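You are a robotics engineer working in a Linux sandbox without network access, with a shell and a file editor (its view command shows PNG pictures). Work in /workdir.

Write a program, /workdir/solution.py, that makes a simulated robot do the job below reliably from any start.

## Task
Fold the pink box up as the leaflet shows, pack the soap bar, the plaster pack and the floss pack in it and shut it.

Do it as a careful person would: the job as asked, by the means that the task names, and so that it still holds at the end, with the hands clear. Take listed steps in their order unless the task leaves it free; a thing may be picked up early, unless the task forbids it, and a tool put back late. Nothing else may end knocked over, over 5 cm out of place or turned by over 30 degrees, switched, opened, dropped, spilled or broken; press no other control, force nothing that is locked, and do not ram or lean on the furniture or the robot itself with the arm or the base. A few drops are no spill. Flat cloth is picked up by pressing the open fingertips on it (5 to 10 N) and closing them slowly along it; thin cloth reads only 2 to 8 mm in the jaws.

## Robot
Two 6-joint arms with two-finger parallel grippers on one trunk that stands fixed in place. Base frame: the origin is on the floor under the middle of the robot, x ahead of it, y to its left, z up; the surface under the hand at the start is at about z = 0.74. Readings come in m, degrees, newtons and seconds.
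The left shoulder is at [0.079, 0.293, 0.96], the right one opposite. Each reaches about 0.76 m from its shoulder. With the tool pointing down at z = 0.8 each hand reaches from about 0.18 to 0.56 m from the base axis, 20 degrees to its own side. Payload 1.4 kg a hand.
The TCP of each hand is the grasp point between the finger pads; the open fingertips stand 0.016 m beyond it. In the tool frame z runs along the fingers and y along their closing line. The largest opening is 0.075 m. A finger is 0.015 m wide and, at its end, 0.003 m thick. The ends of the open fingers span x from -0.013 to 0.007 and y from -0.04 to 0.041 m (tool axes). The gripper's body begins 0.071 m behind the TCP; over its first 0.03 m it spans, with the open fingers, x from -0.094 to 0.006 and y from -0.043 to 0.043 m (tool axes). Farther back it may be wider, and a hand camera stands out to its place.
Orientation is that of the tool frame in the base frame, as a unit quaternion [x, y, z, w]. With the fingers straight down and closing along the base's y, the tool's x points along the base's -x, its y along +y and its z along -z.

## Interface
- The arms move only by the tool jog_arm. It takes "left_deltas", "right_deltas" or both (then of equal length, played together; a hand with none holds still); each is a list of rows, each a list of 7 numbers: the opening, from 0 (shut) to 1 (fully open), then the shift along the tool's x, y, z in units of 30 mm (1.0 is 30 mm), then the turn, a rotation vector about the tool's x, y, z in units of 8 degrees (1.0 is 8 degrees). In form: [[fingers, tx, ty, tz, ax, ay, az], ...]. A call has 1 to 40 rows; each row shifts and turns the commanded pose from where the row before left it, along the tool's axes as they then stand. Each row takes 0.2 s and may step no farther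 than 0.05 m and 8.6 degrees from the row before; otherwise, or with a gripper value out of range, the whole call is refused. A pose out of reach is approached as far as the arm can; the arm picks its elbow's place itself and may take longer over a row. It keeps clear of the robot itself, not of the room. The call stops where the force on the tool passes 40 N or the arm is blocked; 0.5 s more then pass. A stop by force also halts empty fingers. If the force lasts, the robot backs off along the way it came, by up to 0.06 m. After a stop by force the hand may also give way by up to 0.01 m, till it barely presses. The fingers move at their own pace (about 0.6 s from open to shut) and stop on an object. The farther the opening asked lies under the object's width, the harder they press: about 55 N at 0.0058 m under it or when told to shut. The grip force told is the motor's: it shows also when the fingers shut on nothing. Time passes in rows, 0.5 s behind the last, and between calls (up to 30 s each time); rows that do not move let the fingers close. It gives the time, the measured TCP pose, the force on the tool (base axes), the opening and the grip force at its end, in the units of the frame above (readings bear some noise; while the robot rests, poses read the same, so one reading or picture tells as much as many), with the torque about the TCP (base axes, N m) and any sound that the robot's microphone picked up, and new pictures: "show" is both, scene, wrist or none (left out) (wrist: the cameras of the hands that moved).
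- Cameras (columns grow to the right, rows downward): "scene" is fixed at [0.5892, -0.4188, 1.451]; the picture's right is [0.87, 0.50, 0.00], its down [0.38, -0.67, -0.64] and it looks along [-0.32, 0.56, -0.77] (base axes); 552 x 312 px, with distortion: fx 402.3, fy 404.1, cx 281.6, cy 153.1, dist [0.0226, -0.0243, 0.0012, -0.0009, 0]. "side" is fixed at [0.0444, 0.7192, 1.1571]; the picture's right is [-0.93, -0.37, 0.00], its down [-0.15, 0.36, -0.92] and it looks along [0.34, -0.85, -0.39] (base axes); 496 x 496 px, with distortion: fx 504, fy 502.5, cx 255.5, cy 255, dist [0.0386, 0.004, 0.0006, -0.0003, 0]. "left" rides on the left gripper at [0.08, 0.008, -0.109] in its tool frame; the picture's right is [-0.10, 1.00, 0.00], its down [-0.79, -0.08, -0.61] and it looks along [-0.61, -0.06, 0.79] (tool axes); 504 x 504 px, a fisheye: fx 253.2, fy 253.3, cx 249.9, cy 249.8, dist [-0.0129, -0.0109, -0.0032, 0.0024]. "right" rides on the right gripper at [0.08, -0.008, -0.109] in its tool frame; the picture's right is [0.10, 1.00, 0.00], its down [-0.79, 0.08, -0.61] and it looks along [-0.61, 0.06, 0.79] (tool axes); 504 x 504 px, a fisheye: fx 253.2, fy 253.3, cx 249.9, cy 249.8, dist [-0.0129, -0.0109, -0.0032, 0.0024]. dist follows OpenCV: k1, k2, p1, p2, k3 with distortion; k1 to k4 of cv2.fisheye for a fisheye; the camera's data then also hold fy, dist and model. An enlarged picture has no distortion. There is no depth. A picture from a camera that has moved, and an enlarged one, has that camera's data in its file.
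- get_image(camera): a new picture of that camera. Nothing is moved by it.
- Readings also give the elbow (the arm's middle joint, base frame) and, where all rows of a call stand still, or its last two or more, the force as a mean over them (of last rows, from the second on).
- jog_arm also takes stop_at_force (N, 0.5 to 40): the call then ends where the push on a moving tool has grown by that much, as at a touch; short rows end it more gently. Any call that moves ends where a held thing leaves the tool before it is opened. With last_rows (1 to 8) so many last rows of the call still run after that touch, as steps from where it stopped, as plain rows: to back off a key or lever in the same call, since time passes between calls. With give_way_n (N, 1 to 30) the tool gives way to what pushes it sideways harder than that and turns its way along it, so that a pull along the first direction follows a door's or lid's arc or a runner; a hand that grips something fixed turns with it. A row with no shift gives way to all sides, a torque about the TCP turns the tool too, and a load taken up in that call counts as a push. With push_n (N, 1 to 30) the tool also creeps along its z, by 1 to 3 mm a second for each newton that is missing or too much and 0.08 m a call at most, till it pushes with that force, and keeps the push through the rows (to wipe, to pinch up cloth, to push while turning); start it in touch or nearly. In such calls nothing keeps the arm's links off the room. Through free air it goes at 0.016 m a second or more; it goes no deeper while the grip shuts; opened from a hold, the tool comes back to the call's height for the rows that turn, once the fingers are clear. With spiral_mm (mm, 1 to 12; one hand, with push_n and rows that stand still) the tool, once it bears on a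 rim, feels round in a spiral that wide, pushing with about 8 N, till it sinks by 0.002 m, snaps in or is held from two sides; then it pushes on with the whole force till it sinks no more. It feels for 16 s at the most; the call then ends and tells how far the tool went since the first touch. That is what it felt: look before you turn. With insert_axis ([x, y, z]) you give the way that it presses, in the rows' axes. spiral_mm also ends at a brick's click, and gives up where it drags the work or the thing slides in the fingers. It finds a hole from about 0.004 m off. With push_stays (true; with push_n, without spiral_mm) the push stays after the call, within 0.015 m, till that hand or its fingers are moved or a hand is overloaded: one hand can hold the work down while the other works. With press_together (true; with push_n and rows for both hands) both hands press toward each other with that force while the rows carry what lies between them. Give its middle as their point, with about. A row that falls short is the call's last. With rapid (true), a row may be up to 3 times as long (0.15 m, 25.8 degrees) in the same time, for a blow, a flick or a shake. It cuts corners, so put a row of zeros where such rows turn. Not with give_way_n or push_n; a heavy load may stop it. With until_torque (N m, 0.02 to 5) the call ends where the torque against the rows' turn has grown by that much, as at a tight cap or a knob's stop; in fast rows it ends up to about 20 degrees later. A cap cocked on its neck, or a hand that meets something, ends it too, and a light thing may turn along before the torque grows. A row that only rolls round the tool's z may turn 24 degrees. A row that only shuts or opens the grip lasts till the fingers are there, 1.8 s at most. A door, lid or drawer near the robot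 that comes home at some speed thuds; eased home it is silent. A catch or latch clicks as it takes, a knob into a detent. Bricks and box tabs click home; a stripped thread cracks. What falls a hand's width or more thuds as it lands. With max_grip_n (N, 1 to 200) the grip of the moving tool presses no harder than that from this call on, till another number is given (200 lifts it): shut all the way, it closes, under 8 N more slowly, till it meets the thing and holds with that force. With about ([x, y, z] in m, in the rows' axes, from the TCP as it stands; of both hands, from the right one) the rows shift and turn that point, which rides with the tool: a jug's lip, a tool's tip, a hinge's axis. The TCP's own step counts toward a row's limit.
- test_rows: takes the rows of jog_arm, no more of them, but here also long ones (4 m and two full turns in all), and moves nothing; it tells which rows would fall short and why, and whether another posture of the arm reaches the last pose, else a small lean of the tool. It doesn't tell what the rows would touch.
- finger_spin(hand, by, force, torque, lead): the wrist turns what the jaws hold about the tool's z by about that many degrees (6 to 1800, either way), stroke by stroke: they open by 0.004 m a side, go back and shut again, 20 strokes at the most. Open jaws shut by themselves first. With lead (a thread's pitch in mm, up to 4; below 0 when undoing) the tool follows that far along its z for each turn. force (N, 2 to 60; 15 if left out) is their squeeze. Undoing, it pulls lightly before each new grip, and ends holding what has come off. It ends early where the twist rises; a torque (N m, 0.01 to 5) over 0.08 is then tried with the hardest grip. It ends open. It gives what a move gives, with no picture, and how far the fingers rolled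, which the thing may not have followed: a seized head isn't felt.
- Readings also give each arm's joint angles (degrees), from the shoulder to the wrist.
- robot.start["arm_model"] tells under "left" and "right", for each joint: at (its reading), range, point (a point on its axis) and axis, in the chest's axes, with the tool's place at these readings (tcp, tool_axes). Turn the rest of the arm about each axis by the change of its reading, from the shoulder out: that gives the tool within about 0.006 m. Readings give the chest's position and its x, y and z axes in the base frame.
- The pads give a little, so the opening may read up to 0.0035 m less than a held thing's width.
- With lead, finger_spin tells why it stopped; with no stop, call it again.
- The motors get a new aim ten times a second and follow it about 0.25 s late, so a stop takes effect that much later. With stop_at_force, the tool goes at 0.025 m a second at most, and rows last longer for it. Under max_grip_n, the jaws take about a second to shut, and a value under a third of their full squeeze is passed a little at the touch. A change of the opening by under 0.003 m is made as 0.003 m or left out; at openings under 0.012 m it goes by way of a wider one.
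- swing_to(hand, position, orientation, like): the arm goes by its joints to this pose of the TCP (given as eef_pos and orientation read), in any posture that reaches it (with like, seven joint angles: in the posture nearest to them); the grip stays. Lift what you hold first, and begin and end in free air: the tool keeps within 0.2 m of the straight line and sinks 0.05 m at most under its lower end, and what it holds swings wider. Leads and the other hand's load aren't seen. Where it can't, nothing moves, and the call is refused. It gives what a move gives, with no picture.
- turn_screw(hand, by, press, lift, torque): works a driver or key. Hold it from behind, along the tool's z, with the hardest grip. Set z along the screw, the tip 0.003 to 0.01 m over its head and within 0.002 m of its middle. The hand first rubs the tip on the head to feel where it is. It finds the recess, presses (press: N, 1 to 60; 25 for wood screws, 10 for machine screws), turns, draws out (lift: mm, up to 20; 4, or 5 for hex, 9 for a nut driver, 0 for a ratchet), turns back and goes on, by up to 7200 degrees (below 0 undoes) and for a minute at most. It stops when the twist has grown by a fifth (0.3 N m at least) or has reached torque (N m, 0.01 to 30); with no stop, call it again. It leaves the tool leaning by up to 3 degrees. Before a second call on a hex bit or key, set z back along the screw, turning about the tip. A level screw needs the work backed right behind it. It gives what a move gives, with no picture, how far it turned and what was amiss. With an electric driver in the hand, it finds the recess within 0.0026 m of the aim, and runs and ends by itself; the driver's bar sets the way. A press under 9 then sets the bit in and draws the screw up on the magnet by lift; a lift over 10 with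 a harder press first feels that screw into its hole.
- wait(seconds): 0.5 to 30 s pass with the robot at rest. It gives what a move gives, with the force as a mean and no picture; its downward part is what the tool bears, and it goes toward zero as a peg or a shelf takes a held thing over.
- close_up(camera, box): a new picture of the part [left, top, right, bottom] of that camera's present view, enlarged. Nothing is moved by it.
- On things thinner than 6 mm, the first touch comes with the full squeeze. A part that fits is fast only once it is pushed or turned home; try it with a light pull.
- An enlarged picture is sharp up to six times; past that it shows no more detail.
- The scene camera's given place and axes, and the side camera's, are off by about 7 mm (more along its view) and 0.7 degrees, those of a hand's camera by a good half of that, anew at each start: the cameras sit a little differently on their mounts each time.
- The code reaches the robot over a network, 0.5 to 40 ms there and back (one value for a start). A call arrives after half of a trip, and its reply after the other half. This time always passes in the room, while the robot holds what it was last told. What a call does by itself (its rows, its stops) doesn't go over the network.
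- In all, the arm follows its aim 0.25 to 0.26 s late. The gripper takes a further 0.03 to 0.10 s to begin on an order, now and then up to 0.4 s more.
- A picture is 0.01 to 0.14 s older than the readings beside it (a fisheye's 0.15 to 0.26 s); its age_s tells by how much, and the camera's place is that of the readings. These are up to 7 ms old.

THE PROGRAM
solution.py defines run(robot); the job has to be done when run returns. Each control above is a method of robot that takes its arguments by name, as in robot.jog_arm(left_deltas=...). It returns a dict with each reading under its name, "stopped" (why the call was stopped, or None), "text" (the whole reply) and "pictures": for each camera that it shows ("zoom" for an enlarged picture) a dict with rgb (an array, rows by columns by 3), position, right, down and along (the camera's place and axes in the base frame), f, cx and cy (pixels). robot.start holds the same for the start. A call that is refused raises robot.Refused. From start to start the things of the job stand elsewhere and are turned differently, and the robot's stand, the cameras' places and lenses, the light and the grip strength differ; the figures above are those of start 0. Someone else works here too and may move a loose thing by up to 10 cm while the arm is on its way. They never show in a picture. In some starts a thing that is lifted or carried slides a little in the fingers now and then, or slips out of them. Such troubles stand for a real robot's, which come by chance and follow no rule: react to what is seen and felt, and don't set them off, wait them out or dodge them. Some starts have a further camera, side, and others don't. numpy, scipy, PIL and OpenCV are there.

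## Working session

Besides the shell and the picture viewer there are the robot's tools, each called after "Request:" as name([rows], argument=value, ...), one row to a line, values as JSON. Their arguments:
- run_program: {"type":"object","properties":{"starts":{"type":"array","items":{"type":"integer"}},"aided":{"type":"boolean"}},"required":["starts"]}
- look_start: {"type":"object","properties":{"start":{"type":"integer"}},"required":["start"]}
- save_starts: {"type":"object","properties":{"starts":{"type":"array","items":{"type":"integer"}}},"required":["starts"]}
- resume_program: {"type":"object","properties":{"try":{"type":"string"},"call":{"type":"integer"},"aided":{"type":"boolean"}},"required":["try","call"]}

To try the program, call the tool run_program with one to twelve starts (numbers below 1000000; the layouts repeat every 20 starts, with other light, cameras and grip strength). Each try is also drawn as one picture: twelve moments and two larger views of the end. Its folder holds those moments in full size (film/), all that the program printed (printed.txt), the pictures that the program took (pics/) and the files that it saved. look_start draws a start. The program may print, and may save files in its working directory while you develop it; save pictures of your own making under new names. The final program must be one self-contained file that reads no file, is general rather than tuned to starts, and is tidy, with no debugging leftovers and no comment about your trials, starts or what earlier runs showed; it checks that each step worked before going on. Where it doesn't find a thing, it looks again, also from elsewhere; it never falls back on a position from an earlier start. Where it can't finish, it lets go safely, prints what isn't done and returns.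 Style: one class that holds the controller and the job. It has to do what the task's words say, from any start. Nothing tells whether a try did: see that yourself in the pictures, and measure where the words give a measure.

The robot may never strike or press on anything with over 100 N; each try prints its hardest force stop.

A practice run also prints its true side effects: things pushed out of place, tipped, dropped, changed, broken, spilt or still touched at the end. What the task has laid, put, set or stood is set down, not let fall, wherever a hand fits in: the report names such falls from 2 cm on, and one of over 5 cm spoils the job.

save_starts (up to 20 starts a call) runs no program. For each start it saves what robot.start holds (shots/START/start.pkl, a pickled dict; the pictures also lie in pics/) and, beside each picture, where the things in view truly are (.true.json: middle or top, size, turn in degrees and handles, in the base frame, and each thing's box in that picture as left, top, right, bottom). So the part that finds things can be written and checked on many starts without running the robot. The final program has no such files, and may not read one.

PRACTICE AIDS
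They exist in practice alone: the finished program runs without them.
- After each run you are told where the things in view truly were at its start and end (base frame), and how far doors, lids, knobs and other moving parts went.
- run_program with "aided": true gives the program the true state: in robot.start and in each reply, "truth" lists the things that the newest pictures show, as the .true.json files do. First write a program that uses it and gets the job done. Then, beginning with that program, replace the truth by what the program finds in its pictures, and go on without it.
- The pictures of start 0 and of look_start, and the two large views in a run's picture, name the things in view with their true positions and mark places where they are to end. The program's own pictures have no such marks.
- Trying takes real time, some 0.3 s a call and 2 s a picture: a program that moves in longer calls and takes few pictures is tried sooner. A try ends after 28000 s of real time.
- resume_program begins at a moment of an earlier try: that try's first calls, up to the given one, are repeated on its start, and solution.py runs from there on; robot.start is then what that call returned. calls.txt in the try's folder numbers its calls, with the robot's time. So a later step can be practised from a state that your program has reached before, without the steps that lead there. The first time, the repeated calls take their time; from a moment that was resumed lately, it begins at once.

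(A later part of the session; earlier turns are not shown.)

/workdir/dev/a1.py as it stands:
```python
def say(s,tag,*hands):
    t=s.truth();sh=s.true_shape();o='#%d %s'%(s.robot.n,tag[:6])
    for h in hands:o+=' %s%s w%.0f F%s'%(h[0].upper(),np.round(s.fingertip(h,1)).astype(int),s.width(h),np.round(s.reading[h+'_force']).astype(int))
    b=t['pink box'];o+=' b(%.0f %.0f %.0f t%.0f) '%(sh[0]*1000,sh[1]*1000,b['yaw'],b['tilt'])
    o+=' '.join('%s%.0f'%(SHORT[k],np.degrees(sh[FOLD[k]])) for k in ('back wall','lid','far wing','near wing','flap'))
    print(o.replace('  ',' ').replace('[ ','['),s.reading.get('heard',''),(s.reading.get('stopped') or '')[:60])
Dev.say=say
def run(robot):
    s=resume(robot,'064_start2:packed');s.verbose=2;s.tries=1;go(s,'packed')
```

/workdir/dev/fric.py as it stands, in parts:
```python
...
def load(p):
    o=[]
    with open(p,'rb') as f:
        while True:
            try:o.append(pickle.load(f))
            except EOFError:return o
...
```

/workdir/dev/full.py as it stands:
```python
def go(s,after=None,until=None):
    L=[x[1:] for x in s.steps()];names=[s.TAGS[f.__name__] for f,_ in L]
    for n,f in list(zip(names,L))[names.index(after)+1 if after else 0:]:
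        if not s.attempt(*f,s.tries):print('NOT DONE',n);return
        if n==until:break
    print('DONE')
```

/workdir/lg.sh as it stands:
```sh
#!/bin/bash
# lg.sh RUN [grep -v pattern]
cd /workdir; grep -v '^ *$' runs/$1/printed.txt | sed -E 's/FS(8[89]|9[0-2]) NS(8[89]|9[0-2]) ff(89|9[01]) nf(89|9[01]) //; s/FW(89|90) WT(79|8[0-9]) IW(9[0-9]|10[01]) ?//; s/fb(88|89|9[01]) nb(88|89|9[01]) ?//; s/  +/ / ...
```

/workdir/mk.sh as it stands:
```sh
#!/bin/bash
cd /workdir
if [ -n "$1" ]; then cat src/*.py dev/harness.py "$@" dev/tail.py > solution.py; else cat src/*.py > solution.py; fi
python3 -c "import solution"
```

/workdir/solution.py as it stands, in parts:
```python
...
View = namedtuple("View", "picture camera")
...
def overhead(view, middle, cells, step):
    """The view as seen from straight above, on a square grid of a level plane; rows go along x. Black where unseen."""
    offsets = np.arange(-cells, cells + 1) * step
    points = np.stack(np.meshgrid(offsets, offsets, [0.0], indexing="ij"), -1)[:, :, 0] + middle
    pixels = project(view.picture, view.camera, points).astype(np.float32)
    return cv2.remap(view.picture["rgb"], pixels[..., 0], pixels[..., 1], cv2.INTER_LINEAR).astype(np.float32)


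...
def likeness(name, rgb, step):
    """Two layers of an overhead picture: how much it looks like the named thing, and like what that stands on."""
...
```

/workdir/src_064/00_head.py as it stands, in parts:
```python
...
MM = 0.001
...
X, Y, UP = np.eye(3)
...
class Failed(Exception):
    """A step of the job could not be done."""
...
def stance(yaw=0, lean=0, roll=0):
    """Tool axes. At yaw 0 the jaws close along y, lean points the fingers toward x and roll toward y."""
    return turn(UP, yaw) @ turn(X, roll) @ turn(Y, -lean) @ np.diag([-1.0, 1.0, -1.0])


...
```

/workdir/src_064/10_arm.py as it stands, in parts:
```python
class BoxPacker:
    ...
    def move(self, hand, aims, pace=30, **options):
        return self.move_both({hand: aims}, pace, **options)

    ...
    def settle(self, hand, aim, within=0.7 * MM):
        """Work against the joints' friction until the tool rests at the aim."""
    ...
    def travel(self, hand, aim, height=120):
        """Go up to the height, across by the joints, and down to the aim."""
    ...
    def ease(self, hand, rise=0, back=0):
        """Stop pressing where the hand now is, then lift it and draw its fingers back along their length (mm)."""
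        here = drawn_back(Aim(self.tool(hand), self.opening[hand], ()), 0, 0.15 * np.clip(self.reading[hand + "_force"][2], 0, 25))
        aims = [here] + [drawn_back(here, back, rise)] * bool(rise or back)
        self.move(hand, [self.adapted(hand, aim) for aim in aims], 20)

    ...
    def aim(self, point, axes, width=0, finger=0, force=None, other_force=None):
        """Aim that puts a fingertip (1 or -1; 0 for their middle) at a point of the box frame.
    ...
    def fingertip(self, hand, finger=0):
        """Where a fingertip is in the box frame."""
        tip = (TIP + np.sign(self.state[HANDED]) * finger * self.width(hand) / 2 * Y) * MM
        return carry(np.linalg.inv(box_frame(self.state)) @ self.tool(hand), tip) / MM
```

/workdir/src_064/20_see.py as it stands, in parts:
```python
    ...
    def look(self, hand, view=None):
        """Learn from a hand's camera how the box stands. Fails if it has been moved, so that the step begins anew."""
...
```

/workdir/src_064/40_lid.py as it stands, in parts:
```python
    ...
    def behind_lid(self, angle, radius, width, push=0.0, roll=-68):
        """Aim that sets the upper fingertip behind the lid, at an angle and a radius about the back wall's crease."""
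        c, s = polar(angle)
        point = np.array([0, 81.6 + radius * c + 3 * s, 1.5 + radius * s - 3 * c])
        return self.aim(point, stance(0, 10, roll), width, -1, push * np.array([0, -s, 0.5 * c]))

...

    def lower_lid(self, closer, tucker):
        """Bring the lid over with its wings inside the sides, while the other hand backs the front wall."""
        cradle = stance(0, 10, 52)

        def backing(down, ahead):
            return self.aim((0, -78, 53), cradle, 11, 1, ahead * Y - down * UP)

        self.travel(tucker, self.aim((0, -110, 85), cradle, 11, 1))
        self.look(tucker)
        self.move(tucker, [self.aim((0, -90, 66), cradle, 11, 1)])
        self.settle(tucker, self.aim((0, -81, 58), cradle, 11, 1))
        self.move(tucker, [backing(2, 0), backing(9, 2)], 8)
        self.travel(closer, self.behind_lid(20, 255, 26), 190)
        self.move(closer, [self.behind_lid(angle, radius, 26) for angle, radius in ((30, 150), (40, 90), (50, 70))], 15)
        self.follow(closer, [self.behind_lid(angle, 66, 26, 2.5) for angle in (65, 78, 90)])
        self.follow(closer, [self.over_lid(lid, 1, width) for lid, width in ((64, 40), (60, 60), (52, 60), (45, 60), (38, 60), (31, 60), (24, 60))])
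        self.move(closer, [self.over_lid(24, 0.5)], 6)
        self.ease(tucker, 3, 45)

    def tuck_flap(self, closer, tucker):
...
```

```bash
cd /workdir && cat runs/065_start2/printed.txt | grep -v '^ *$' | cut -c1-170 | head -70; ls runs/065_start2 runs/064_start2 | head -40
```

```text
#765 lower_ R[ 2 -111  86] w11 F[-1 0 0] b(338 -36 0 t0) BW41 LID0 fw94 nw93 FL60  
   look #767 right lower_lid: m[25] err[ 3.8 -4.   0. ] -0.1 nb-4 hand[0.4 1.  1.3]
#768 lower_ R[1 -92 69] w11 F[1 -1 -1] b(338 -36 0 t0) BW41 LID0 fw94 nw93 FL60  
#769 lower_ R[1 -87 63] w11 F[0 0 1] b(338 -36 0 t0) BW41 LID0 fw94 nw93 FL60  
#770 lower_ R[0 -80 58] w11 F[0 0 1] b(338 -36 0 t0) BW41 LID0 fw94 nw93 FL60  
#771 lower_ R[-1 -81 57] w11 F[0 0 1] b(338 -36 0 t0) BW41 LID0 fw94 nw93 FL60  
#772 lower_ R[-9 -93 26] w11 F[0 -1 -1] b(339 -35 0 t0) BW41 LID0 fw94 nw93 FL60  
#773 lower_ L[-1 332 62] w26 F[0 0 0] b(339 -35 0 t0) BW41 LID0 fw94 nw93 FL60  
#774 lower_ L[2 139 31] w26 F[0 1 0] b(339 -41 0 t0) BW49 LID0 fw94 nw93 FL60  
#775 lower_ L[-1 120 38] w26 F[0 1 0] b(338 -45 1 t0) BW61 LID0 fw94 nw93 FL60  
#776 lower_ L[-2 108 41] w26 F[0 0 -1] b(338 -45 1 t0) BW71 LID0 fw94 nw93 FL60  
#777 lower_ L[-1 95 43] w26 F[-1 2 -1] b(338 -45 1 t0) BW82 LID1 fw94 nw93 FL60  
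#778 lower_ L[-2 85 41] w40 F[0 2 -1] b(338 -45 1 t0) BW91 LID6 fw94 nw93 FL60  
#779 lower_ L[-1 85 44] w60 F[0 3 1] b(338 -45 0 t0) BW91 LID16 fw94 nw93 FL60  
#780 lower_ L[0 84 45] w60 F[0 3 0] b(338 -46 0 t0) BW91 LID26 fw94 nw93 FL60  
#781 lower_ L[0 83 45] w60 F[0 2 1] b(338 -46 0 t0) BW91 LID34 fw94 nw93 FL60  
#782 lower_ L[1 82 46] w60 F[0 2 1] b(338 -46 0 t0) BW91 LID42 fw94 nw93 FL60  
#783 lower_ L[1 81 45] w60 F[1 0 2] b(338 -46 0 t0) BW91 LID50 fw94 nw93 FL60  
#784 lower_ L[1 81 45] w60 F[-1 1 2] b(338 -46 0 t0) BW91 LID57 fw94 nw93 FL60  
#785 lower_ L[1 81 46] w60 F[0 1 1] b(338 -46 0 t0) BW91 LID58 fw94 nw93 FL60  
#786 lower_ R[-17 -124  59] w11 F[0 0 0] b(338 -46 0 t0) BW91 LID58 fw94 nw93 FL60  
#787 tuck_f R[ 0 -120 104] w0 F[1 0 -1] b(338 -46 0 t0) BW91 LID58 fw94 nw93 FL60  
#788 tuck_f R[0 -90 105] w0 F[0 -1 1] b(338 -46 0 t0) BW91 LID58 fw94 nw93 FL60  
#789 tuck_f R[0 -83 94] w0 F[-1 -2 2] L[0 82 46] w60 F[-1 0 3] b(338 -46 0 t0) BW90 LID58 fw94 nw93 FL77  
#790 tuck_f R[1 -74 85] w0 F[0 -2 1] L[0 82 46] w60 F[-2 2 2] b(338 -46 0 t0) BW90 LID58 fw94 nw93 FL94  
#791 tuck_f R[1 -66 79] w0 F[0 -3 0] L[0 81 46] w60 F[0 3 2] b(338 -46 0 t0) BW91 LID59 fw94 nw93 FL108  
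#792 tuck_f R[1 -59 78] w0 F[-2 -3 -1] L[0 82 47] w60 F[-2 3 3] b(338 -46 0 t0) BW91 LID59 fw94 nw93 FL118  
#793 tuck_f R[1 -59 67] w0 F[0 -1 0] L[0 82 48] w60 F[0 3 2] b(338 -46 0 t0) BW90 LID64 fw94 nw93 FL121  
#794 tuck_f R[1 -63 58] w0 F[1 -1 0] L[0 82 48] w60 F[-1 3 3] b(338 -46 0 t0) BW91 LID68 fw94 nw93 FL118  
#795 tuck_f R[1 -82 55] w0 F[-1 -1 0] L[1 83 49] w60 F[-2 2 7] b(338 -46 0 t0) BW91 LID70 fw94 nw93 FL92  
#796 press_ R[0 -74 80] w0 F[0 -4 -4] b(338 -46 0 t0) BW91 LID60 fw94 nw93 FL98  
#797 press_ R[-3 -72 41] w0 F[0 0 5] L[1 83 53] w60 F[-1 2 6] b(338 -46 0 t0) BW91 LID75 fw94 nw93 FL110  
#799 press_ L[-1 86 111] w60 F[0 0 -1] b(338 -47 0 t0) BW75 LID56 fw94 nw93 FL68  
#800 press_ R[-4 -73 89] w0 F[-1 -1 -2] b(338 -47 0 t0) BW75 LID56 fw94 nw93 FL68  
#801 park L[-31 421 225] w60 F[0 1 0] b(338 -47 0 t0) BW75 LID44 fw94 nw93 FL68  
#802 shut R[-19 -55 122] w75 F[0 0 0] b(338 -47 0 t0) BW75 LID44 fw94 nw93 FL68  
   look #805 right shut: m[52, 52] err[ 3.2 -0.4  0. ] 0.5 BW+10 LID-50 FL+25 hand[-0.1  0.1  0.1]
#806 park R[-80 -286 223] w75 F[-1 0 1] b(338 -47 0 t0) BW75 LID44 fw94 nw93 FL68  
#806 MISHAP b(338 -47 0 t0) BW75 LID44 fw94 nw93 FL68  
Mishap: the lid does not stay shut.
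#807 let_go L[-26 430 224] w60 F[0 0 1] b(338 -47 0 t0) BW75 LID44 fw94 nw93 FL68  
#808 jaws L[-21 435 224] w75 F[0 -1 0] b(338 -47 0 t0) BW75 LID44 fw94 nw93 FL68  
#809 let_go L[-25 439 269] w75 F[0 -1 -2] b(338 -47 0 t0) BW75 LID44 fw94 nw93 FL68  
#810 let_go R[-80 -285 224] w75 F[-1 0 -1] b(338 -47 0 t0) BW75 LID44 fw94 nw93 FL68  
#811 jaws R[-80 -286 224] w75 F[-1 0 0] b(338 -47 0 t0) BW75 LID44 fw94 nw93 FL68  
#812 let_go R[-81 -289 269] w75 F[0 1 -1] b(338 -47 0 t0) BW75 LID44 fw94 nw93 FL68  
#813 park L[-22 436 225] w75 F[0 0 0] b(338 -47 0 t0) BW75 LID44 fw94 nw93 FL68  
#814 park R[-79 -287 225] w75 F[0 0 0] b(338 -47 0 t0) BW75 LID44 fw94 nw93 FL68  
NOT DONE end
runs/064_start2:
calls.txt
ck_back.pkl
ck_cal.pkl
ck_ears.pkl
ck_end.pkl
ck_front.pkl
ck_lid.pkl
ck_packed.pkl
ck_sides.pkl
fbox_820.pkl
film
film.png
jogs.pkl
look_011.pkl
look_014.pkl
look_017.pkl
look_020.pkl
look_023.pkl
look_027.pkl
look_030.pkl
look_033.pkl
look_036.pkl
look_039.pkl
look_045.pkl
look_048.pkl
look_052.pkl
look_055.pkl
look_059.pkl
look_072.pkl
look_075.pkl
look_090.pkl
look_093.pkl
look_111.pkl
look_116.pkl
look_121.pkl
look_136.pkl
look_151.pkl
look_161.pkl
look_165.pkl
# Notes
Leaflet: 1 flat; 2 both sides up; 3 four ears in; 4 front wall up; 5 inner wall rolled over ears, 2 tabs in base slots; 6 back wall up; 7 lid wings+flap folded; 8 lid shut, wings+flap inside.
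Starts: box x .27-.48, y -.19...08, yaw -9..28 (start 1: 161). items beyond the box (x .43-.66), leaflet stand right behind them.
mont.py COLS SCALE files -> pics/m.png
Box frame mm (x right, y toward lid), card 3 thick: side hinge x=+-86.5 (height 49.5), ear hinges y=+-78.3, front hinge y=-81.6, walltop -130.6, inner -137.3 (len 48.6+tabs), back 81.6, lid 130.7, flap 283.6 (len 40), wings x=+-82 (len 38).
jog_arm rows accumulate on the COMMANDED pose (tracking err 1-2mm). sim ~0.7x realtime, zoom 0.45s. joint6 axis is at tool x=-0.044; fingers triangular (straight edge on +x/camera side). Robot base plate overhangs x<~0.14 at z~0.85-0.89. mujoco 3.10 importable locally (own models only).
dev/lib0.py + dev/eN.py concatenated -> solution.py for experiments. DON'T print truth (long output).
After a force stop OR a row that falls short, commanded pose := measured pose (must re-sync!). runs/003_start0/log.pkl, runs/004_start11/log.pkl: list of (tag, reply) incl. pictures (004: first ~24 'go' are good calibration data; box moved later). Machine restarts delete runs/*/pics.
```

```bash
cd /workdir && python3 - <<'E'
import re
p='src/40_lid.py';s=open(p).read()
a=s.index('    def lower_lid(');b=s.index('        self.travel(closer, self.behind_lid(20, 255, 26), 190)')
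s=s[:a]+'''    def hold_ridge(self, hand):
        """Lay the shut fingers across the front wall's ridge and press the box onto the table by it."""
        axes = stance(0, 10, 62)
        self.travel(hand, self.aim((0, -105, 85), axes))
        self.look(hand)
        above = self.aim((0, -67, 61), axes)
        self.move(hand, [above])
        self.settle(hand, above, 1.5 * MM)
        self.move(hand, [self.aim((0, -66, 53), axes, force=-down * UP) for down in (2, 9)], 8)
        if self.fingertip(hand)[2] < 42:
            raise Failed("the hand has missed the front wall's ridge")

    def lower_lid(self, closer, tucker):
        """Bring the lid over with its wings inside the sides, while the other hand holds the box."""
        self.hold_ridge(tucker)
'''+s[b:]
s=s.replace("        self.ease(tucker, 3, 45)\n","        self.ease(tucker, 5, 55)\n")
open(p,'w').write(s)
E
./mk.sh dev/full.py dev/a1.py; W=220 ./lg.sh 064_start10 | tail -12; W=220 ./lg.sh 064_start7 | tail -14
```

```text
 look #809 left put_in: m[74, 52] err[6.8 -15. 0. ] 6.1 WT+2 BW+8 LID-7 hand[1.8 -0.8 0.8]
 sight #818 pack_good True sc0.95 soap(361 -3 9) true(360 4 753 9 t0)
 sight #822 grasp True sc0.97 flos(483 -280 0) true(492 -272 749 1 t0)
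 look #830 right put_in: m[179, 136] err[6.3 -14.1 0. ] 6.0 WT+2 BW+9 LID-7 hand[0.5 -0.4 0.1]
 sight #837 pack_good False sc0.77 flos(415 -74 96) true(417 -61 752 10 t0)
soap(361 -3 9) true(361 2 753 9 t0) plas(331 -71 1) true(333 -66 752 -177 t0) flos(415 -74 96) true(417 -61 752 10 t0)
1328.3 #837 CKPT packed: box(365 -34 3.0 t0) fb94 nb92 BW39 fw93 nw92 FL58
 look #840 right lower_lid: m[132, 47] err[-6.5 -7.3 0. ] -1.0 WT+2 BW+7 LID-6 hand[-1.9 1.4 1.2]
 look #877 right shut: m[9] err[-6. -9.8 0. ] -0.6 FW+2 WT+2 BW+48 LID+9 FL-4 hand[0.1 -0.1 -0.1]
soap(361 -3 9) true(360 5 753 9 t0) plas(331 -71 1) true(333 -64 752 -176 t0) flos(415 -74 96) true(417 -59 752 10 t0)
1395.6 #878 CKPT end: box(365 -31 3.0 t0) fb94 nb92 BW39 LID88 fw89 nw92 FL90
DONE
 look #730 left put_in: m[34] err[9.9 2.3 0. ] 1.0 nb-4 hand[-0.3 -0.4 -0.1]
 sight #739 pack_good True sc0.92 soap(351 3 4) true(339 -1 753 1 t0)
soap(351 3 4) true(339 -1 753 1 t0) plas(328 -65 2) true(314 -69 752 2 t0) flos(391 -71 84) true(378 -73 752 -178 t0)
1155.5 #739 CKPT packed: box(343 -44 1.0 t0) fb92 nb90 BW41 fw93 nw92 FL59
 look #743 right lower_lid: m[16] err[9.4 1.4 0. ] 1.1 nb-4 hand[0.1 0.3 1. ]
 look #781 right shut: m[53, 53] err[8.2 5.5 0. ] 1.2 nb-3 BW+44 LID-53 FL+26 hand[-0.1 0.1 0. ]
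1225.4 #782 MISHAP Failed ['shut']: box(344 -56 0.0 t0) fb92 nb89 BW41 LID44 fw93 nw92 FL67
Mishap: the lid does not stay shut.
 find_box #796 err[10.9 3.4 0. ] -0.8 nb-3 BW+41 LID-47 FL+25
 look #799 right lower_lid: m[17] err[10.3 0.9 0. ] -0.5 nb-3 BW+45 LID-50 fw+2 FL+25 hand[0.8 -0.5 0.6]
 look #836 right shut: m[13] err[12.3 3.5 0. ] 0.6 nb-3 BW+47 LID-3 hand[0.1 -0.1 0. ]
soap(351 3 4) true(341 -15 753 0 t0) plas(328 -65 2) true(313 -82 752 0 t0) flos(391 -71 84) true(378 -88 752 180 t0)
1302.8 #837 CKPT end: box(343 -58 0.0 t0) BW41 LID95 fw93 nw92 FL85
DONE
```

Request:
resume_program(try="064_start2", call=764, aided=true)

```text
start 2: the program ran to its end; ended at 1293 s after 40 calls; force stops 0; side effects: none; picture: runs/066_start2/film.png
truly, at the start (base frame, m): pink box middle [0.304, -0.175, 0.741], turned 6.0 degrees; soap bar middle [0.504, 0.048, 0.75], turned -94.0 degrees; pink box inside top [0.304, -0.174, 0.743], turned 6.0 degrees; plaster pack middle [0.5, -0.296, 0.749], turned 111.0 degrees; floss pack middle [0.489, -0.121, 0.749], turned -79.0 degrees; pink box lid middle [0.284, 0.031, 0.741], turned to 0.0 degrees (shut 90.0, open 0.0); pink box front wall middle [0.315, -0.281, 0.741], turned to -0.0 degrees (shut 90.0, open 0.0); pink box wall top middle [0.317, -0.309, 0.741], turned to -0.0 degrees (shut 90.0, open 0.0); pink box back wall middle [0.294, -0.07, 0.741], turned to -0.0 degrees (shut 90.0, open 0.0); pink box left lid wing middle [0.184, 0.024, 0.741], turned to 0.0 degrees (shut 90.0, open 0.0); pink box inner wall middle [0.32, -0.336, 0.741], turned to 0.0 degrees (shut 90.0, open 0.0); pink box left front ear middle [0.204, -0.293, 0.741], turned to -0.0 degrees (shut 90.0, open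 0.0); pink box lid flap middle [0.275, 0.127, 0.741], turned to 0.0 degrees (shut 90.0, open 0.0); pink box right front ear middle [0.425, -0.271, 0.741], turned to -0.0 degrees (shut 90.0, open 0.0); pink box right lid wing middle [0.384, 0.044, 0.741], turned to 0.0 degrees (shut 90.0, open 0.0); pink box left back ear middle [0.184, -0.081, 0.741], turned to 0.0 degrees (shut 90.0, open 0.0)
truly, at the end (base frame, m): pink box middle [0.338, -0.035, 0.741], turned -1.0 degrees; soap bar middle [0.337, 0.009, 0.753], turned 0.0 degrees; plaster pack middle [0.309, -0.063, 0.752], turned 180.0 degrees; thread guard middle [0.323, -0.487, 0.756], turned 0.0 degrees; thread guard middle [0.237, -0.487, 0.762], turned 0.0 degrees; guard board middle [0.28, -0.53, 0.752], turned -90.0 degrees; spare wheel middle [0.44, -0.47, 0.752], turned 0.0 degrees; thread guard middle [0.323, -0.573, 0.756], turned 0.0 degrees; thread guard middle [0.237, -0.573, 0.762], turned 0.0 degrees; pink box wall top middle [0.337, -0.113, 0.791], turned to 79.8 degrees (shut 90.0, open 0.0); teal t-shirt middle [0.395, 0.563, 0.762], its own corners (two of the hem, then the upper outer ends) [[0.339, 0.517, 0.757], [0.342, 0.549, 0.741], [0.398, 0.534, 0.741], [0.341, 0.666, 0.741]], the middle of its top edge [0.429, 0.578, 0.744], 23% lying open; pink box front wall middle [0.337, -0.117, 0.766], turned to 89.5 degrees (shut 90.0, open 0.0); pink box inner wall middle [0.337, -0.11, 0.768], turned to 99.2 degrees (shut 90.0, open 0.0); pink box lid flap middle [0.337, -0.105, 0.766], turned to 85.5 degrees (shut 90.0, open 0.0); spare wheel middle [0.44, -0.595, 0.752], turned 0.0 degrees; pink box left back ear middle [0.279, 0.044, 0.766], turned to 89.7 degrees (shut 90.0, open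 0.0)
truly, parts that move: pink box lid turns from 90 (shut) to 0 (open) degrees: 0 at the start, 0 to 94.3 on the way, 94.3 at the end; pink box front wall turns from 90 (shut) to 0 (open) degrees: -0 at the start, -0 to 90.5 on the way, 89.5 at the end; pink box wall top turns from 90 (shut) to 0 (open) degrees: -0 at the start, -0 to 79.9 on the way, 79.8 at the end; pink box back wall turns from 90 (shut) to 0 (open) degrees: -0 at the start, -0 to 90.7 on the way, 87.6 at the end; pink box left lid wing turns from 90 (shut) to 0 (open) degrees: 0 at the start, 0 to 92.6 on the way, 92 at the end; pink box inner wall turns from 90 (shut) to 0 (open) degrees: 0 at the start, 0 to 99.2 on the way, 99.2 at the end; pink box left front ear turns from 90 (shut) to 0 (open) degrees: -0 at the start, -0 to -0 on the way, -0 at the end; pink box lid flap turns from 90 (shut) to 0 (open) degrees: 0 at the start, 0 to 107.7 on the way, 85.5 at the end
```

```bash
cd /workdir && cat runs/066_start2/printed.txt | grep -v '^ *$' | cut -c1-170 | head -45
```

```text
#765 hold_r R[ 1 -106  85] w0 F[0 1 1] b(338 -36 0 t0) BW41 LID0 fw94 nw93 FL60  
   look #767 right hold_ridge: m[18] err[ 3.9 -4.3  0. ] -0.1 nb-4 hand[-0.2  1.   1.4]
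#768 hold_r R[2 -69 63] w0 F[0 0 1] b(338 -36 0 t0) BW41 LID0 fw94 nw93 FL60  
#769 hold_r R[0 -68 61] w0 F[0 0 0] b(338 -36 0 t0) BW41 LID0 fw94 nw93 FL60  
#770 hold_r R[0 -68 52] w0 F[-1 0 9] b(339 -36 0 t0) BW41 LID0 fw94 nw93 FL60  
#771 lower_ L[0 332 63] w26 F[-1 -1 1] b(339 -36 0 t0) BW41 LID0 fw94 nw93 FL60  
#772 lower_ L[2 139 32] w26 F[0 2 1] b(339 -36 0 t0) BW53 LID-0 fw94 nw93 FL60  
#773 lower_ L[-1 120 38] w26 F[0 1 -1] b(339 -36 0 t0) BW68 LID0 fw94 nw93 FL60  
#774 lower_ L[-1 107 42] w26 F[0 1 -1] b(339 -36 0 t0) BW79 LID1 fw94 nw93 FL60  
#775 lower_ L[0 94 45] w26 F[0 2 0] b(339 -36 0 t0) BW89 LID2 fw94 nw93 FL60  
#776 lower_ L[0 87 44] w40 F[0 3 1] b(339 -36 0 t0) BW91 LID18 fw94 nw93 FL60  
#777 lower_ L[-3 85 41] w60 F[0 3 -2] b(339 -36 0 t0) BW91 LID29 fw94 nw93 FL60  
#778 lower_ L[-3 85 42] w60 F[1 3 -1] b(339 -36 0 t0) BW91 LID37 fw94 nw93 FL60  
#779 lower_ L[-2 84 44] w60 F[0 2 0] b(339 -36 0 t0) BW91 LID43 fw94 nw93 FL60  
#780 lower_ L[-2 85 44] w60 F[-2 3 2] b(339 -36 0 t0) BW91 LID50 fw94 nw93 FL60  
#781 lower_ L[-1 85 45] w60 F[1 2 0] b(339 -36 0 t0) BW91 LID57 fw94 nw93 FL60  
#782 lower_ L[0 83 47] w60 F[-2 2 1] b(339 -36 0 t0) BW91 LID62 fw94 nw93 FL60  
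#783 lower_ L[0 83 45] w60 F[1 0 2] b(339 -36 0 t0) BW91 LID64 fw94 nw93 FL60  
#784 lower_ R[-10 -116  83] w0 F[1 2 0] b(339 -36 0 t0) BW91 LID64 fw94 nw93 FL60  
#785 tuck_f R[ 0 -120 104] w0 F[0 1 -1] b(339 -36 0 t0) BW91 LID64 fw94 nw93 FL60  
#786 tuck_f R[0 -90 107] w0 F[-1 0 0] b(339 -36 0 t0) BW91 LID64 fw94 nw93 FL60  
#787 tuck_f R[2 -81 97] w0 F[0 0 1] L[0 83 44] w60 F[-1 1 3] b(339 -36 0 t0) BW91 LID64 fw94 nw93 FL65  
#788 tuck_f R[1 -74 86] w0 F[0 -1 1] L[-1 84 44] w60 F[0 2 1] b(338 -36 0 t0) BW89 LID67 fw94 nw93 FL83  
#789 tuck_f R[2 -65 80] w0 F[0 -3 1] L[-1 85 43] w60 F[1 2 1] b(338 -36 0 t0) BW87 LID72 fw94 nw93 FL97  
#790 tuck_f R[2 -59 76] w0 F[0 -3 1] L[-1 86 44] w60 F[-1 2 0] b(338 -36 0 t0) BW86 LID74 fw94 nw93 FL106  
#791 tuck_f R[1 -60 67] w0 F[0 -3 1] L[-1 87 44] w60 F[-1 3 2] b(338 -35 0 t0) BW86 LID78 fw93 nw92 FL108  
#792 tuck_f R[0 -61 56] w0 F[1 -2 1] L[-2 87 44] w60 F[-2 2 0] b(338 -34 0 t0) BW86 LID81 fw93 nw92 FL106  
#793 tuck_f R[0 -77 57] w0 F[0 0 0] L[-1 88 46] w60 F[-1 2 3] b(338 -35 -1 t0) BW86 LID82 fw93 nw92 FL92  
#794 press_ R[0 -52 96] w0 F[-1 0 0] b(338 -35 -1 t0) BW86 LID82 fw93 nw92 FL92  
#795 press_ R[-6 -67 47] w0 F[-1 -1 8] L[-4 92 42] w60 F[0 0 1] b(338 -35 -1 t0) BW88 LID94 fw93 nw92 FL86  
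#797 press_ L[-5 93 101] w60 F[1 1 -1] b(338 -35 -1 t0) BW88 LID94 fw93 nw92 FL86  
#798 press_ R[-7 -67 98] w0 F[-1 -2 0] b(338 -35 -1 t0) BW88 LID94 fw93 nw92 FL86  
#799 park L[-31 422 225] w60 F[1 0 0] b(338 -35 -1 t0) BW88 LID94 fw93 nw92 FL86  
#800 shut R[-18 -55 123] w75 F[0 0 1] b(338 -35 -1 t0) BW88 LID94 fw93 nw92 FL86  
   look #803 right shut: m[13] err[ 5.8 -3.9  0. ] 0.8 fb+3 LID-2 fw-2 hand[ 0.3 -0.1  0. ]
#804 park R[-78 -295 224] w75 F[0 0 0] b(338 -35 -1 t0) BW88 LID94 fw93 nw92 FL86  
soap(345 7 2) true(337 9 753 0 t0) plas(314 -71 -0) true(309 -63 752 180 t0) flos(380 -73 -90) true(375 -65 752 180 t0)
#804 CKPT e b(338 -35 -1 t0) BW88 LID94 fw93 nw92 FL86  
DONE
```

```bash
cd /workdir && for r in 0 1 2 3 7 10 11 13; do echo "== $r"; W=130 ./lg.sh 064_start$r | grep -E 'sight #'; done; cat dev/vw.py; cat dev/slot.py
```

```text
== 0
 sight #127 make_room True sc0.92 soap(491 184 -92) true(489 173 750 87 t0)
 sight #134 make_room True sc0.92 soap(507 180 -96) true(504 170 750 86 t0)
 sight #660 grasp True sc0.77 plas(507 -16 -91) true(505 -13 749 -90 t0)
 sight #680 pack_good False sc0.93 plas(334 -72 -1) true(324 -75 752 179 t0)
 sight #683 grasp True sc0.98 flos(508 -111 70) true(500 -121 749 -112 t0)
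 sight #714 pack_good False sc1.78 flos(398 -66 -95) true(384 -72 762 -180 t22)
 sight #717 grasp True sc0.91 soap(508 179 -93) true(504 170 750 86 t0)
 sight #732 pack_good True sc0.91 soap(346 3 0) true(338 -1 753 179 t0)
== 1
 sight #128 make_room True sc0.88 flos(438 -156 -80) true(444 -157 749 -81 t0)
 sight #135 make_room False sc0.80 flos(504 -153 -166) true(513 -153 749 -81 t0)
 sight #682 bring_within_reach False sc0.86 flos(506 -149 -80) true(513 -153 749 -81 t0)
 sight #715 grasp True sc0.88 plas(501 -47 -56) true(507 -51 749 -56 t0)
 sight #733 pack_good True sc0.89 plas(308 64 179) true(311 60 752 0 t0)
 sight #737 grasp True sc0.92 soap(504 212 89) true(508 209 750 -91 t0)
 sight #755 pack_good True sc0.93 soap(335 0 180) true(338 -2 753 0 t0)
 sight #759 grasp True sc0.97 flos(508 -150 -81) true(513 -153 749 -81 t0)
 sight #779 pack_good False sc0.68 flos(379 68 194) true(378 61 752 -180 t0)
== 2
 sight #140 make_room True sc0.83 flos(490 -123 -80) true(489 -121 749 -79 t0)
 sight #147 make_room True sc0.85 flos(498 -124 -80) true(497 -122 749 -78 t0)
 sight #703 grasp True sc0.92 soap(509 45 -96) true(504 48 750 -94 t0)
 sight #722 pack_good True sc0.94 soap(345 7 2) true(337 8 753 1 t0)
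 sight #726 grasp True sc0.96 flos(498 -124 -80) true(497 -122 749 -78 t0)
 sight #742 pack_good False sc0.71 flos(380 -73 -90) true(374 -65 752 -179 t0)
 sight #745 grasp True sc0.88 plas(500 -297 -68) true(500 -296 749 111 t0)
 sight #764 pack_good True sc0.92 plas(314 -71 -0) true(310 -64 752 -180 t0)
== 3
 sight #126 make_room True sc0.91 plas(482 -38 -80) true(475 -45 749 -83 t0)
 sight #135 make_room True sc0.91 plas(482 -36 -81) true(477 -44 749 -83 t0)
 sight #139 make_room True sc0.92 plas(482 -36 -83) true(477 -44 749 -83 t0)
 sight #147 make_room True sc0.91 plas(486 -37 -83) true(479 -45 749 -82 t0)
 sight #151 make_room True sc0.93 flos(437 -150 65) true(430 -157 749 -116 t0)
 sight #158 make_room True sc0.92 flos(501 -146 65) true(496 -155 749 -116 t0)
 sight #556 make_room True sc0.84 plas(485 -36 -78) true(479 -45 749 -82 t0)
 sight #563 make_room True sc0.87 plas(492 -35 -83) true(486 -44 749 -85 t0)
 sight #706 grasp True sc0.90 plas(492 -34 -86) true(486 -44 749 -85 t0)
 sight #722 pack_good True sc0.91 plas(314 -68 -0) true(306 -70 752 180 t0)
 sight #725 grasp True sc0.97 flos(502 -145 63) true(496 -155 749 -116 t0)
 sight #741 pack_good False sc0.69 flos(383 -69 -89) true(374 -71 752 -180 t0)
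 sight #745 grasp True sc0.89 soap(508 151 -88) true(505 143 750 -90 t0)
 sight #761 pack_good True sc0.93 soap(340 10 -0) true(332 3 753 -2 t0)
== 7
 sight #127 make_room True sc0.98 flos(466 -173 56) true(455 -178 749 -124 t0)
 sight #134 make_room True sc0.97 flos(508 -166 55) true(496 -174 749 -125 t0)
 sight #673 grasp True sc0.83 plas(508 70 76) true(497 64 749 -101 t0)
 sight #694 pack_good True sc0.92 plas(328 -65 2) true(314 -69 752 2 t0)
 sight #698 grasp True sc0.97 flos(506 -166 57) true(496 -174 749 -125 t0)
 sight #716 pack_good False sc0.68 flos(391 -71 84) true(378 -73 752 -178 t0)
 sight #720 grasp True sc0.91 soap(509 170 86) true(501 165 750 -94 t0)
 sight #739 pack_good True sc0.92 soap(351 3 4) true(339 -1 753 1 t0)
== 10
 sight #717 bring_within_reach True sc0.92 soap(547 32 78) true(549 44 750 -102 t0)
 sight #724 bring_within_reach False sc0.79 soap(510 125 81) true(509 135 750 -100 t0)
 sight #757 grasp True sc0.88 plas(559 -109 -92) true(561 -100 749 -90 t0)
 sight #772 pack_good True sc0.79 plas(331 -71 1) true(334 -63 752 -178 t0)
 sight #776 grasp True sc0.93 soap(508 124 79) true(509 135 750 -100 t0)
 sight #799 grasp True sc0.92 soap(507 122 79) true(508 135 750 -101 t0)
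 sight #818 pack_good True sc0.95 soap(361 -3 9) true(360 4 753 9 t0)
 sight #822 grasp True sc0.97 flos(483 -280 0) true(492 -272 749 1 t0)
 sight #837 pack_good False sc0.77 flos(415 -74 96) true(417 -61 752 10 t0)
== 11
 sight #746 bring_within_reach True sc0.90 plas(658 -51 -87) true(661 -50 749 -90 t0)
 sight #755 bring_within_reach True sc0.91 plas(587 -83 -108) true(591 -81 749 -110 t0)
 sight #759 bring_within_reach True sc0.92 soap(648 120 -74) true(650 125 750 -75 t0)
 sight #768 bring_within_reach True sc0.93 soap(609 125 -59) true(609 130 750 -60 t0)
 sight #803 grasp True sc0.89 plas(587 -85 -107) true(591 -81 749 -110 t0)
 sight #822 pack_good True sc0.80 plas(367 -71 -1) true(368 -66 752 179 t0)
 sight #826 grasp True sc0.94 soap(608 126 -60) true(609 130 750 -60 t0)
 sight #844 pack_good True sc0.94 soap(395 6 -0) true(394 9 753 0 t0)
 sight #848 grasp True sc0.97 flos(613 -255 50) true(617 -254 749 51 t0)
 sight #868 pack_good False sc0.71 flos(435 -68 -82) true(436 -64 752 1 t0)
== 13
 sight #890 bring_within_reach True sc0.87 soap(656 10 75) true(650 18 750 -101 t0)
 sight #899 bring_within_reach True sc0.92 soap(574 8 47) true(566 14 750 -135 t0)
 sight #902 bring_within_reach True sc0.92 soap(572 5 46) true(566 14 750 -135 t0)
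 sight #909 bring_within_reach False sc0.92 soap(575 5 44) true(566 14 750 -136 t0)
 sight #913 bring_within_reach True sc0.82 flos(631 -119 -8) true(633 -109 749 -99 t0)
 sight #922 bring_within_reach False sc0.89 flos(607 -111 -100) true(605 -104 749 -101 t0)
 sight #925 bring_within_reach True sc0.87 flos(604 -112 -102) true(605 -104 749 -101 t0)
 sight #934 bring_within_reach True sc0.88 flos(579 -112 -98) true(579 -106 749 -99 t0)
 sight #938 bring_within_reach True sc0.80 plas(649 127 21) true(644 134 749 22 t0)
 sight #945 bring_within_reach True sc0.86 plas(639 182 -9) true(630 185 749 -9 t0)
 sight #948 bring_within_reach True sc0.86 plas(637 177 -9) true(630 185 749 -9 t0)
 sight #956 bring_within_reach False sc0.84 plas(640 178 -13) true(630 185 749 -9 t0)
 sight #989 grasp True sc0.91 soap(570 8 44) true(566 14 750 -136 t0)
 sight #1006 pack_good True sc0.94 soap(407 -3 -1) true(398 3 753 -179 t0)
 sight #1009 grasp True sc0.92 flos(581 -112 -102) true(579 -106 749 -99 t0)
 sight #1026 pack_good False sc0.68 flos(445 -71 -89) true(439 -61 752 -178 t0)
 sight #1030 grasp True sc0.83 plas(640 178 -15) true(630 185 749 -9 t0)
 sight #1039 grasp False sc0.85 plas(662 199 -15) true(647 208 749 -8 t0)
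 sight #1044 grasp True sc0.87 plas(654 200 -6) true(647 208 749 -8 t0)
 sight #1053 grasp True sc0.88 plas(641 199 -15) true(631 207 749 -12 t0)
 sight #1056 grasp True sc0.87 plas(638 200 -11) true(631 207 749 -12 t0)
 sight #1082 grasp True sc0.83 plas(635 204 -13) true(632 212 749 -10 t0)
 sight #1111 grasp True sc0.87 plas(639 205 -12) true(631 214 749 -10 t0)
 sight #1118 grasp True sc0.87 plas(526 96 21) true(522 104 749 21 t0)
 sight #1121 grasp True sc0.74 plas(526 98 16) true(522 104 749 21 t0)
 sight #1128 grasp True sc0.81 plas(508 96 16) true(502 103 749 24 t0)
 sight #1132 grasp False sc0.87 plas(508 98 28) true(502 103 749 24 t0)
 sight #1135 grasp True sc0.87 plas(507 97 21) true(502 103 749 24 t0)
import pickle,sys,numpy as np,cv2
sys.path.insert(0,'/workdir')
from solution import *
rows=[]
for spec in sys.argv[2:]:
    run,n=spec.split(':');d=pickle.load(open('runs/%s/view_%s.pkl'%(run,n),'rb'));v=View(*d['v']);name=[g for g in GOODS if g.startswith(sys.argv[1])][0]
    c=np.array(d['T'][name]['centre']);mid=np.r_[c[:2],d['state'][2]+0.018]
    o=overhead(v,mid,130,MM);L=likeness(name,o,MM)
    m=np.dstack([(L[...,0]>0)*255,(L[...,1]>0)*120,(L[...,0]<0)*120]).astype(np.uint8)
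    rows.append(np.vstack([o.astype(np.uint8),m]))
cv2.imwrite('pics/m.png',np.hstack(rows)[...,::-1])
import sys,re,numpy as np
for run in sys.argv[1:]:
    t=open('runs/%s/printed.txt'%run).read();m=re.search(r'\n(soap\(.*)\n.*CKPT packed: box\((\S+) (\S+) (\S+) ',t)
    if not m:continue
    x,y,a=map(float,m.groups()[1:]);c,s=np.cos(np.radians(a)),np.sin(np.radians(a));o=[]
    for n,e,tr in re.findall(r'(\w+)\(([^)]*)\) true\(([^)]*)\)',m[1]):
        p=list(map(float,tr.replace('t','').split()));dx,dy=p[0]-x,p[1]-y;u,v=np.sign(c)*(c*dx+s*dy),-s*dx+c*dy;w=dict(soap=(0,41),plas=(-30,-26),flos=(39,-25))[n]
        o.append('%s(%+.0f %+.0f z%.0f %+.0f t%.0f)'%(n,u-w[0],v-w[1],p[2]-740,(p[3]-a+90)%180-90,p[4]))
    print(run,*o)
```

```bash
cd /workdir && cat > dev/vw.py <<'E'
import pickle,sys,numpy as np,cv2
sys.path.insert(0,'/workdir')
from solution import *
rows=[]
for spec in sys.argv[1:]:
    run,n=spec.split(':');d=pickle.load(open('runs/%s/view_%s.pkl'%(run,n),'rb'));v=View(*d['v'][0]);name=d['name']
    c=np.array(d['T'][name]['centre']);mid=np.r_[c[:2],d['state'][2]+0.018]
    o=overhead(v,mid,100,MM);L=likeness(name,o,MM)
    m=np.dstack([(L[...,0]>0)*255,(L[...,1]>0)*120,(L[...,0]<0)*120]).astype(np.uint8)
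    rows.append(np.vstack([o.astype(np.uint8),m]))
cv2.imwrite('pics/m.png',np.hstack(rows)[...,::-1])
E
python3 dev/vw.py 064_start0:660 064_start0:680 064_start7:673 064_start13:1121 064_start1:779 064_start1:135 064_start10:724
```

```text
(no output)
```

View /workdir/pics/m.png

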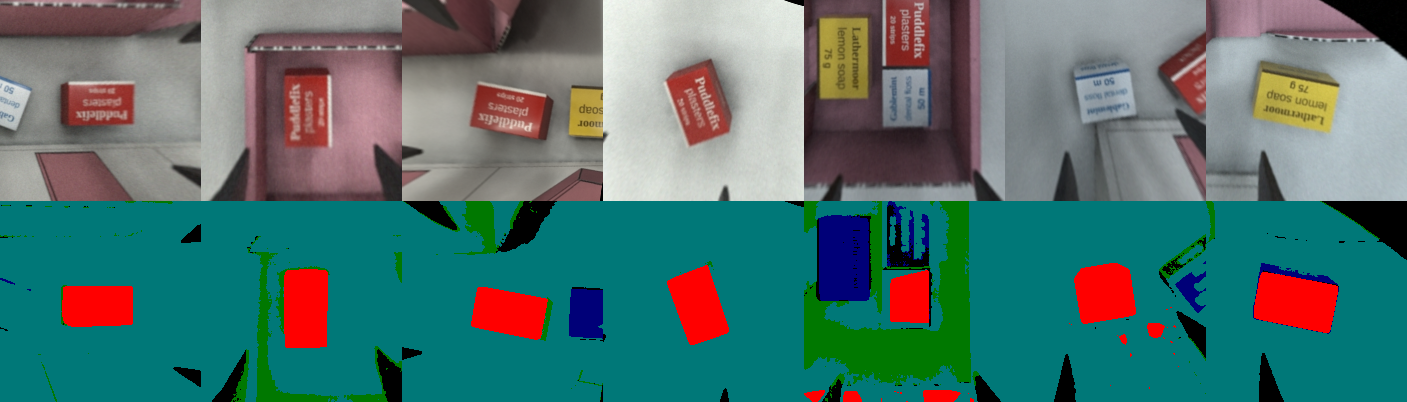

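```bash
cd /workdir && python3 dev/vw.py 064_start0:660 064_start13:1121 064_start1:779 064_start10:724 && python3 -c "
import cv2;a=cv2.imread('pics/m.png');a=a[:, :];import numpy as np
r=[np.vstack([a[35:165,i*201+35:i*201+165],a[236:366,i*201+35:i*201+165]]) for i in range(4)]
cv2.imwrite('pics/m.png',cv2.resize(np.hstack(r),None,fx=2.3,fy=2.3,interpolation=cv2.INTER_NEAREST))"
```

```text
(no output)
```

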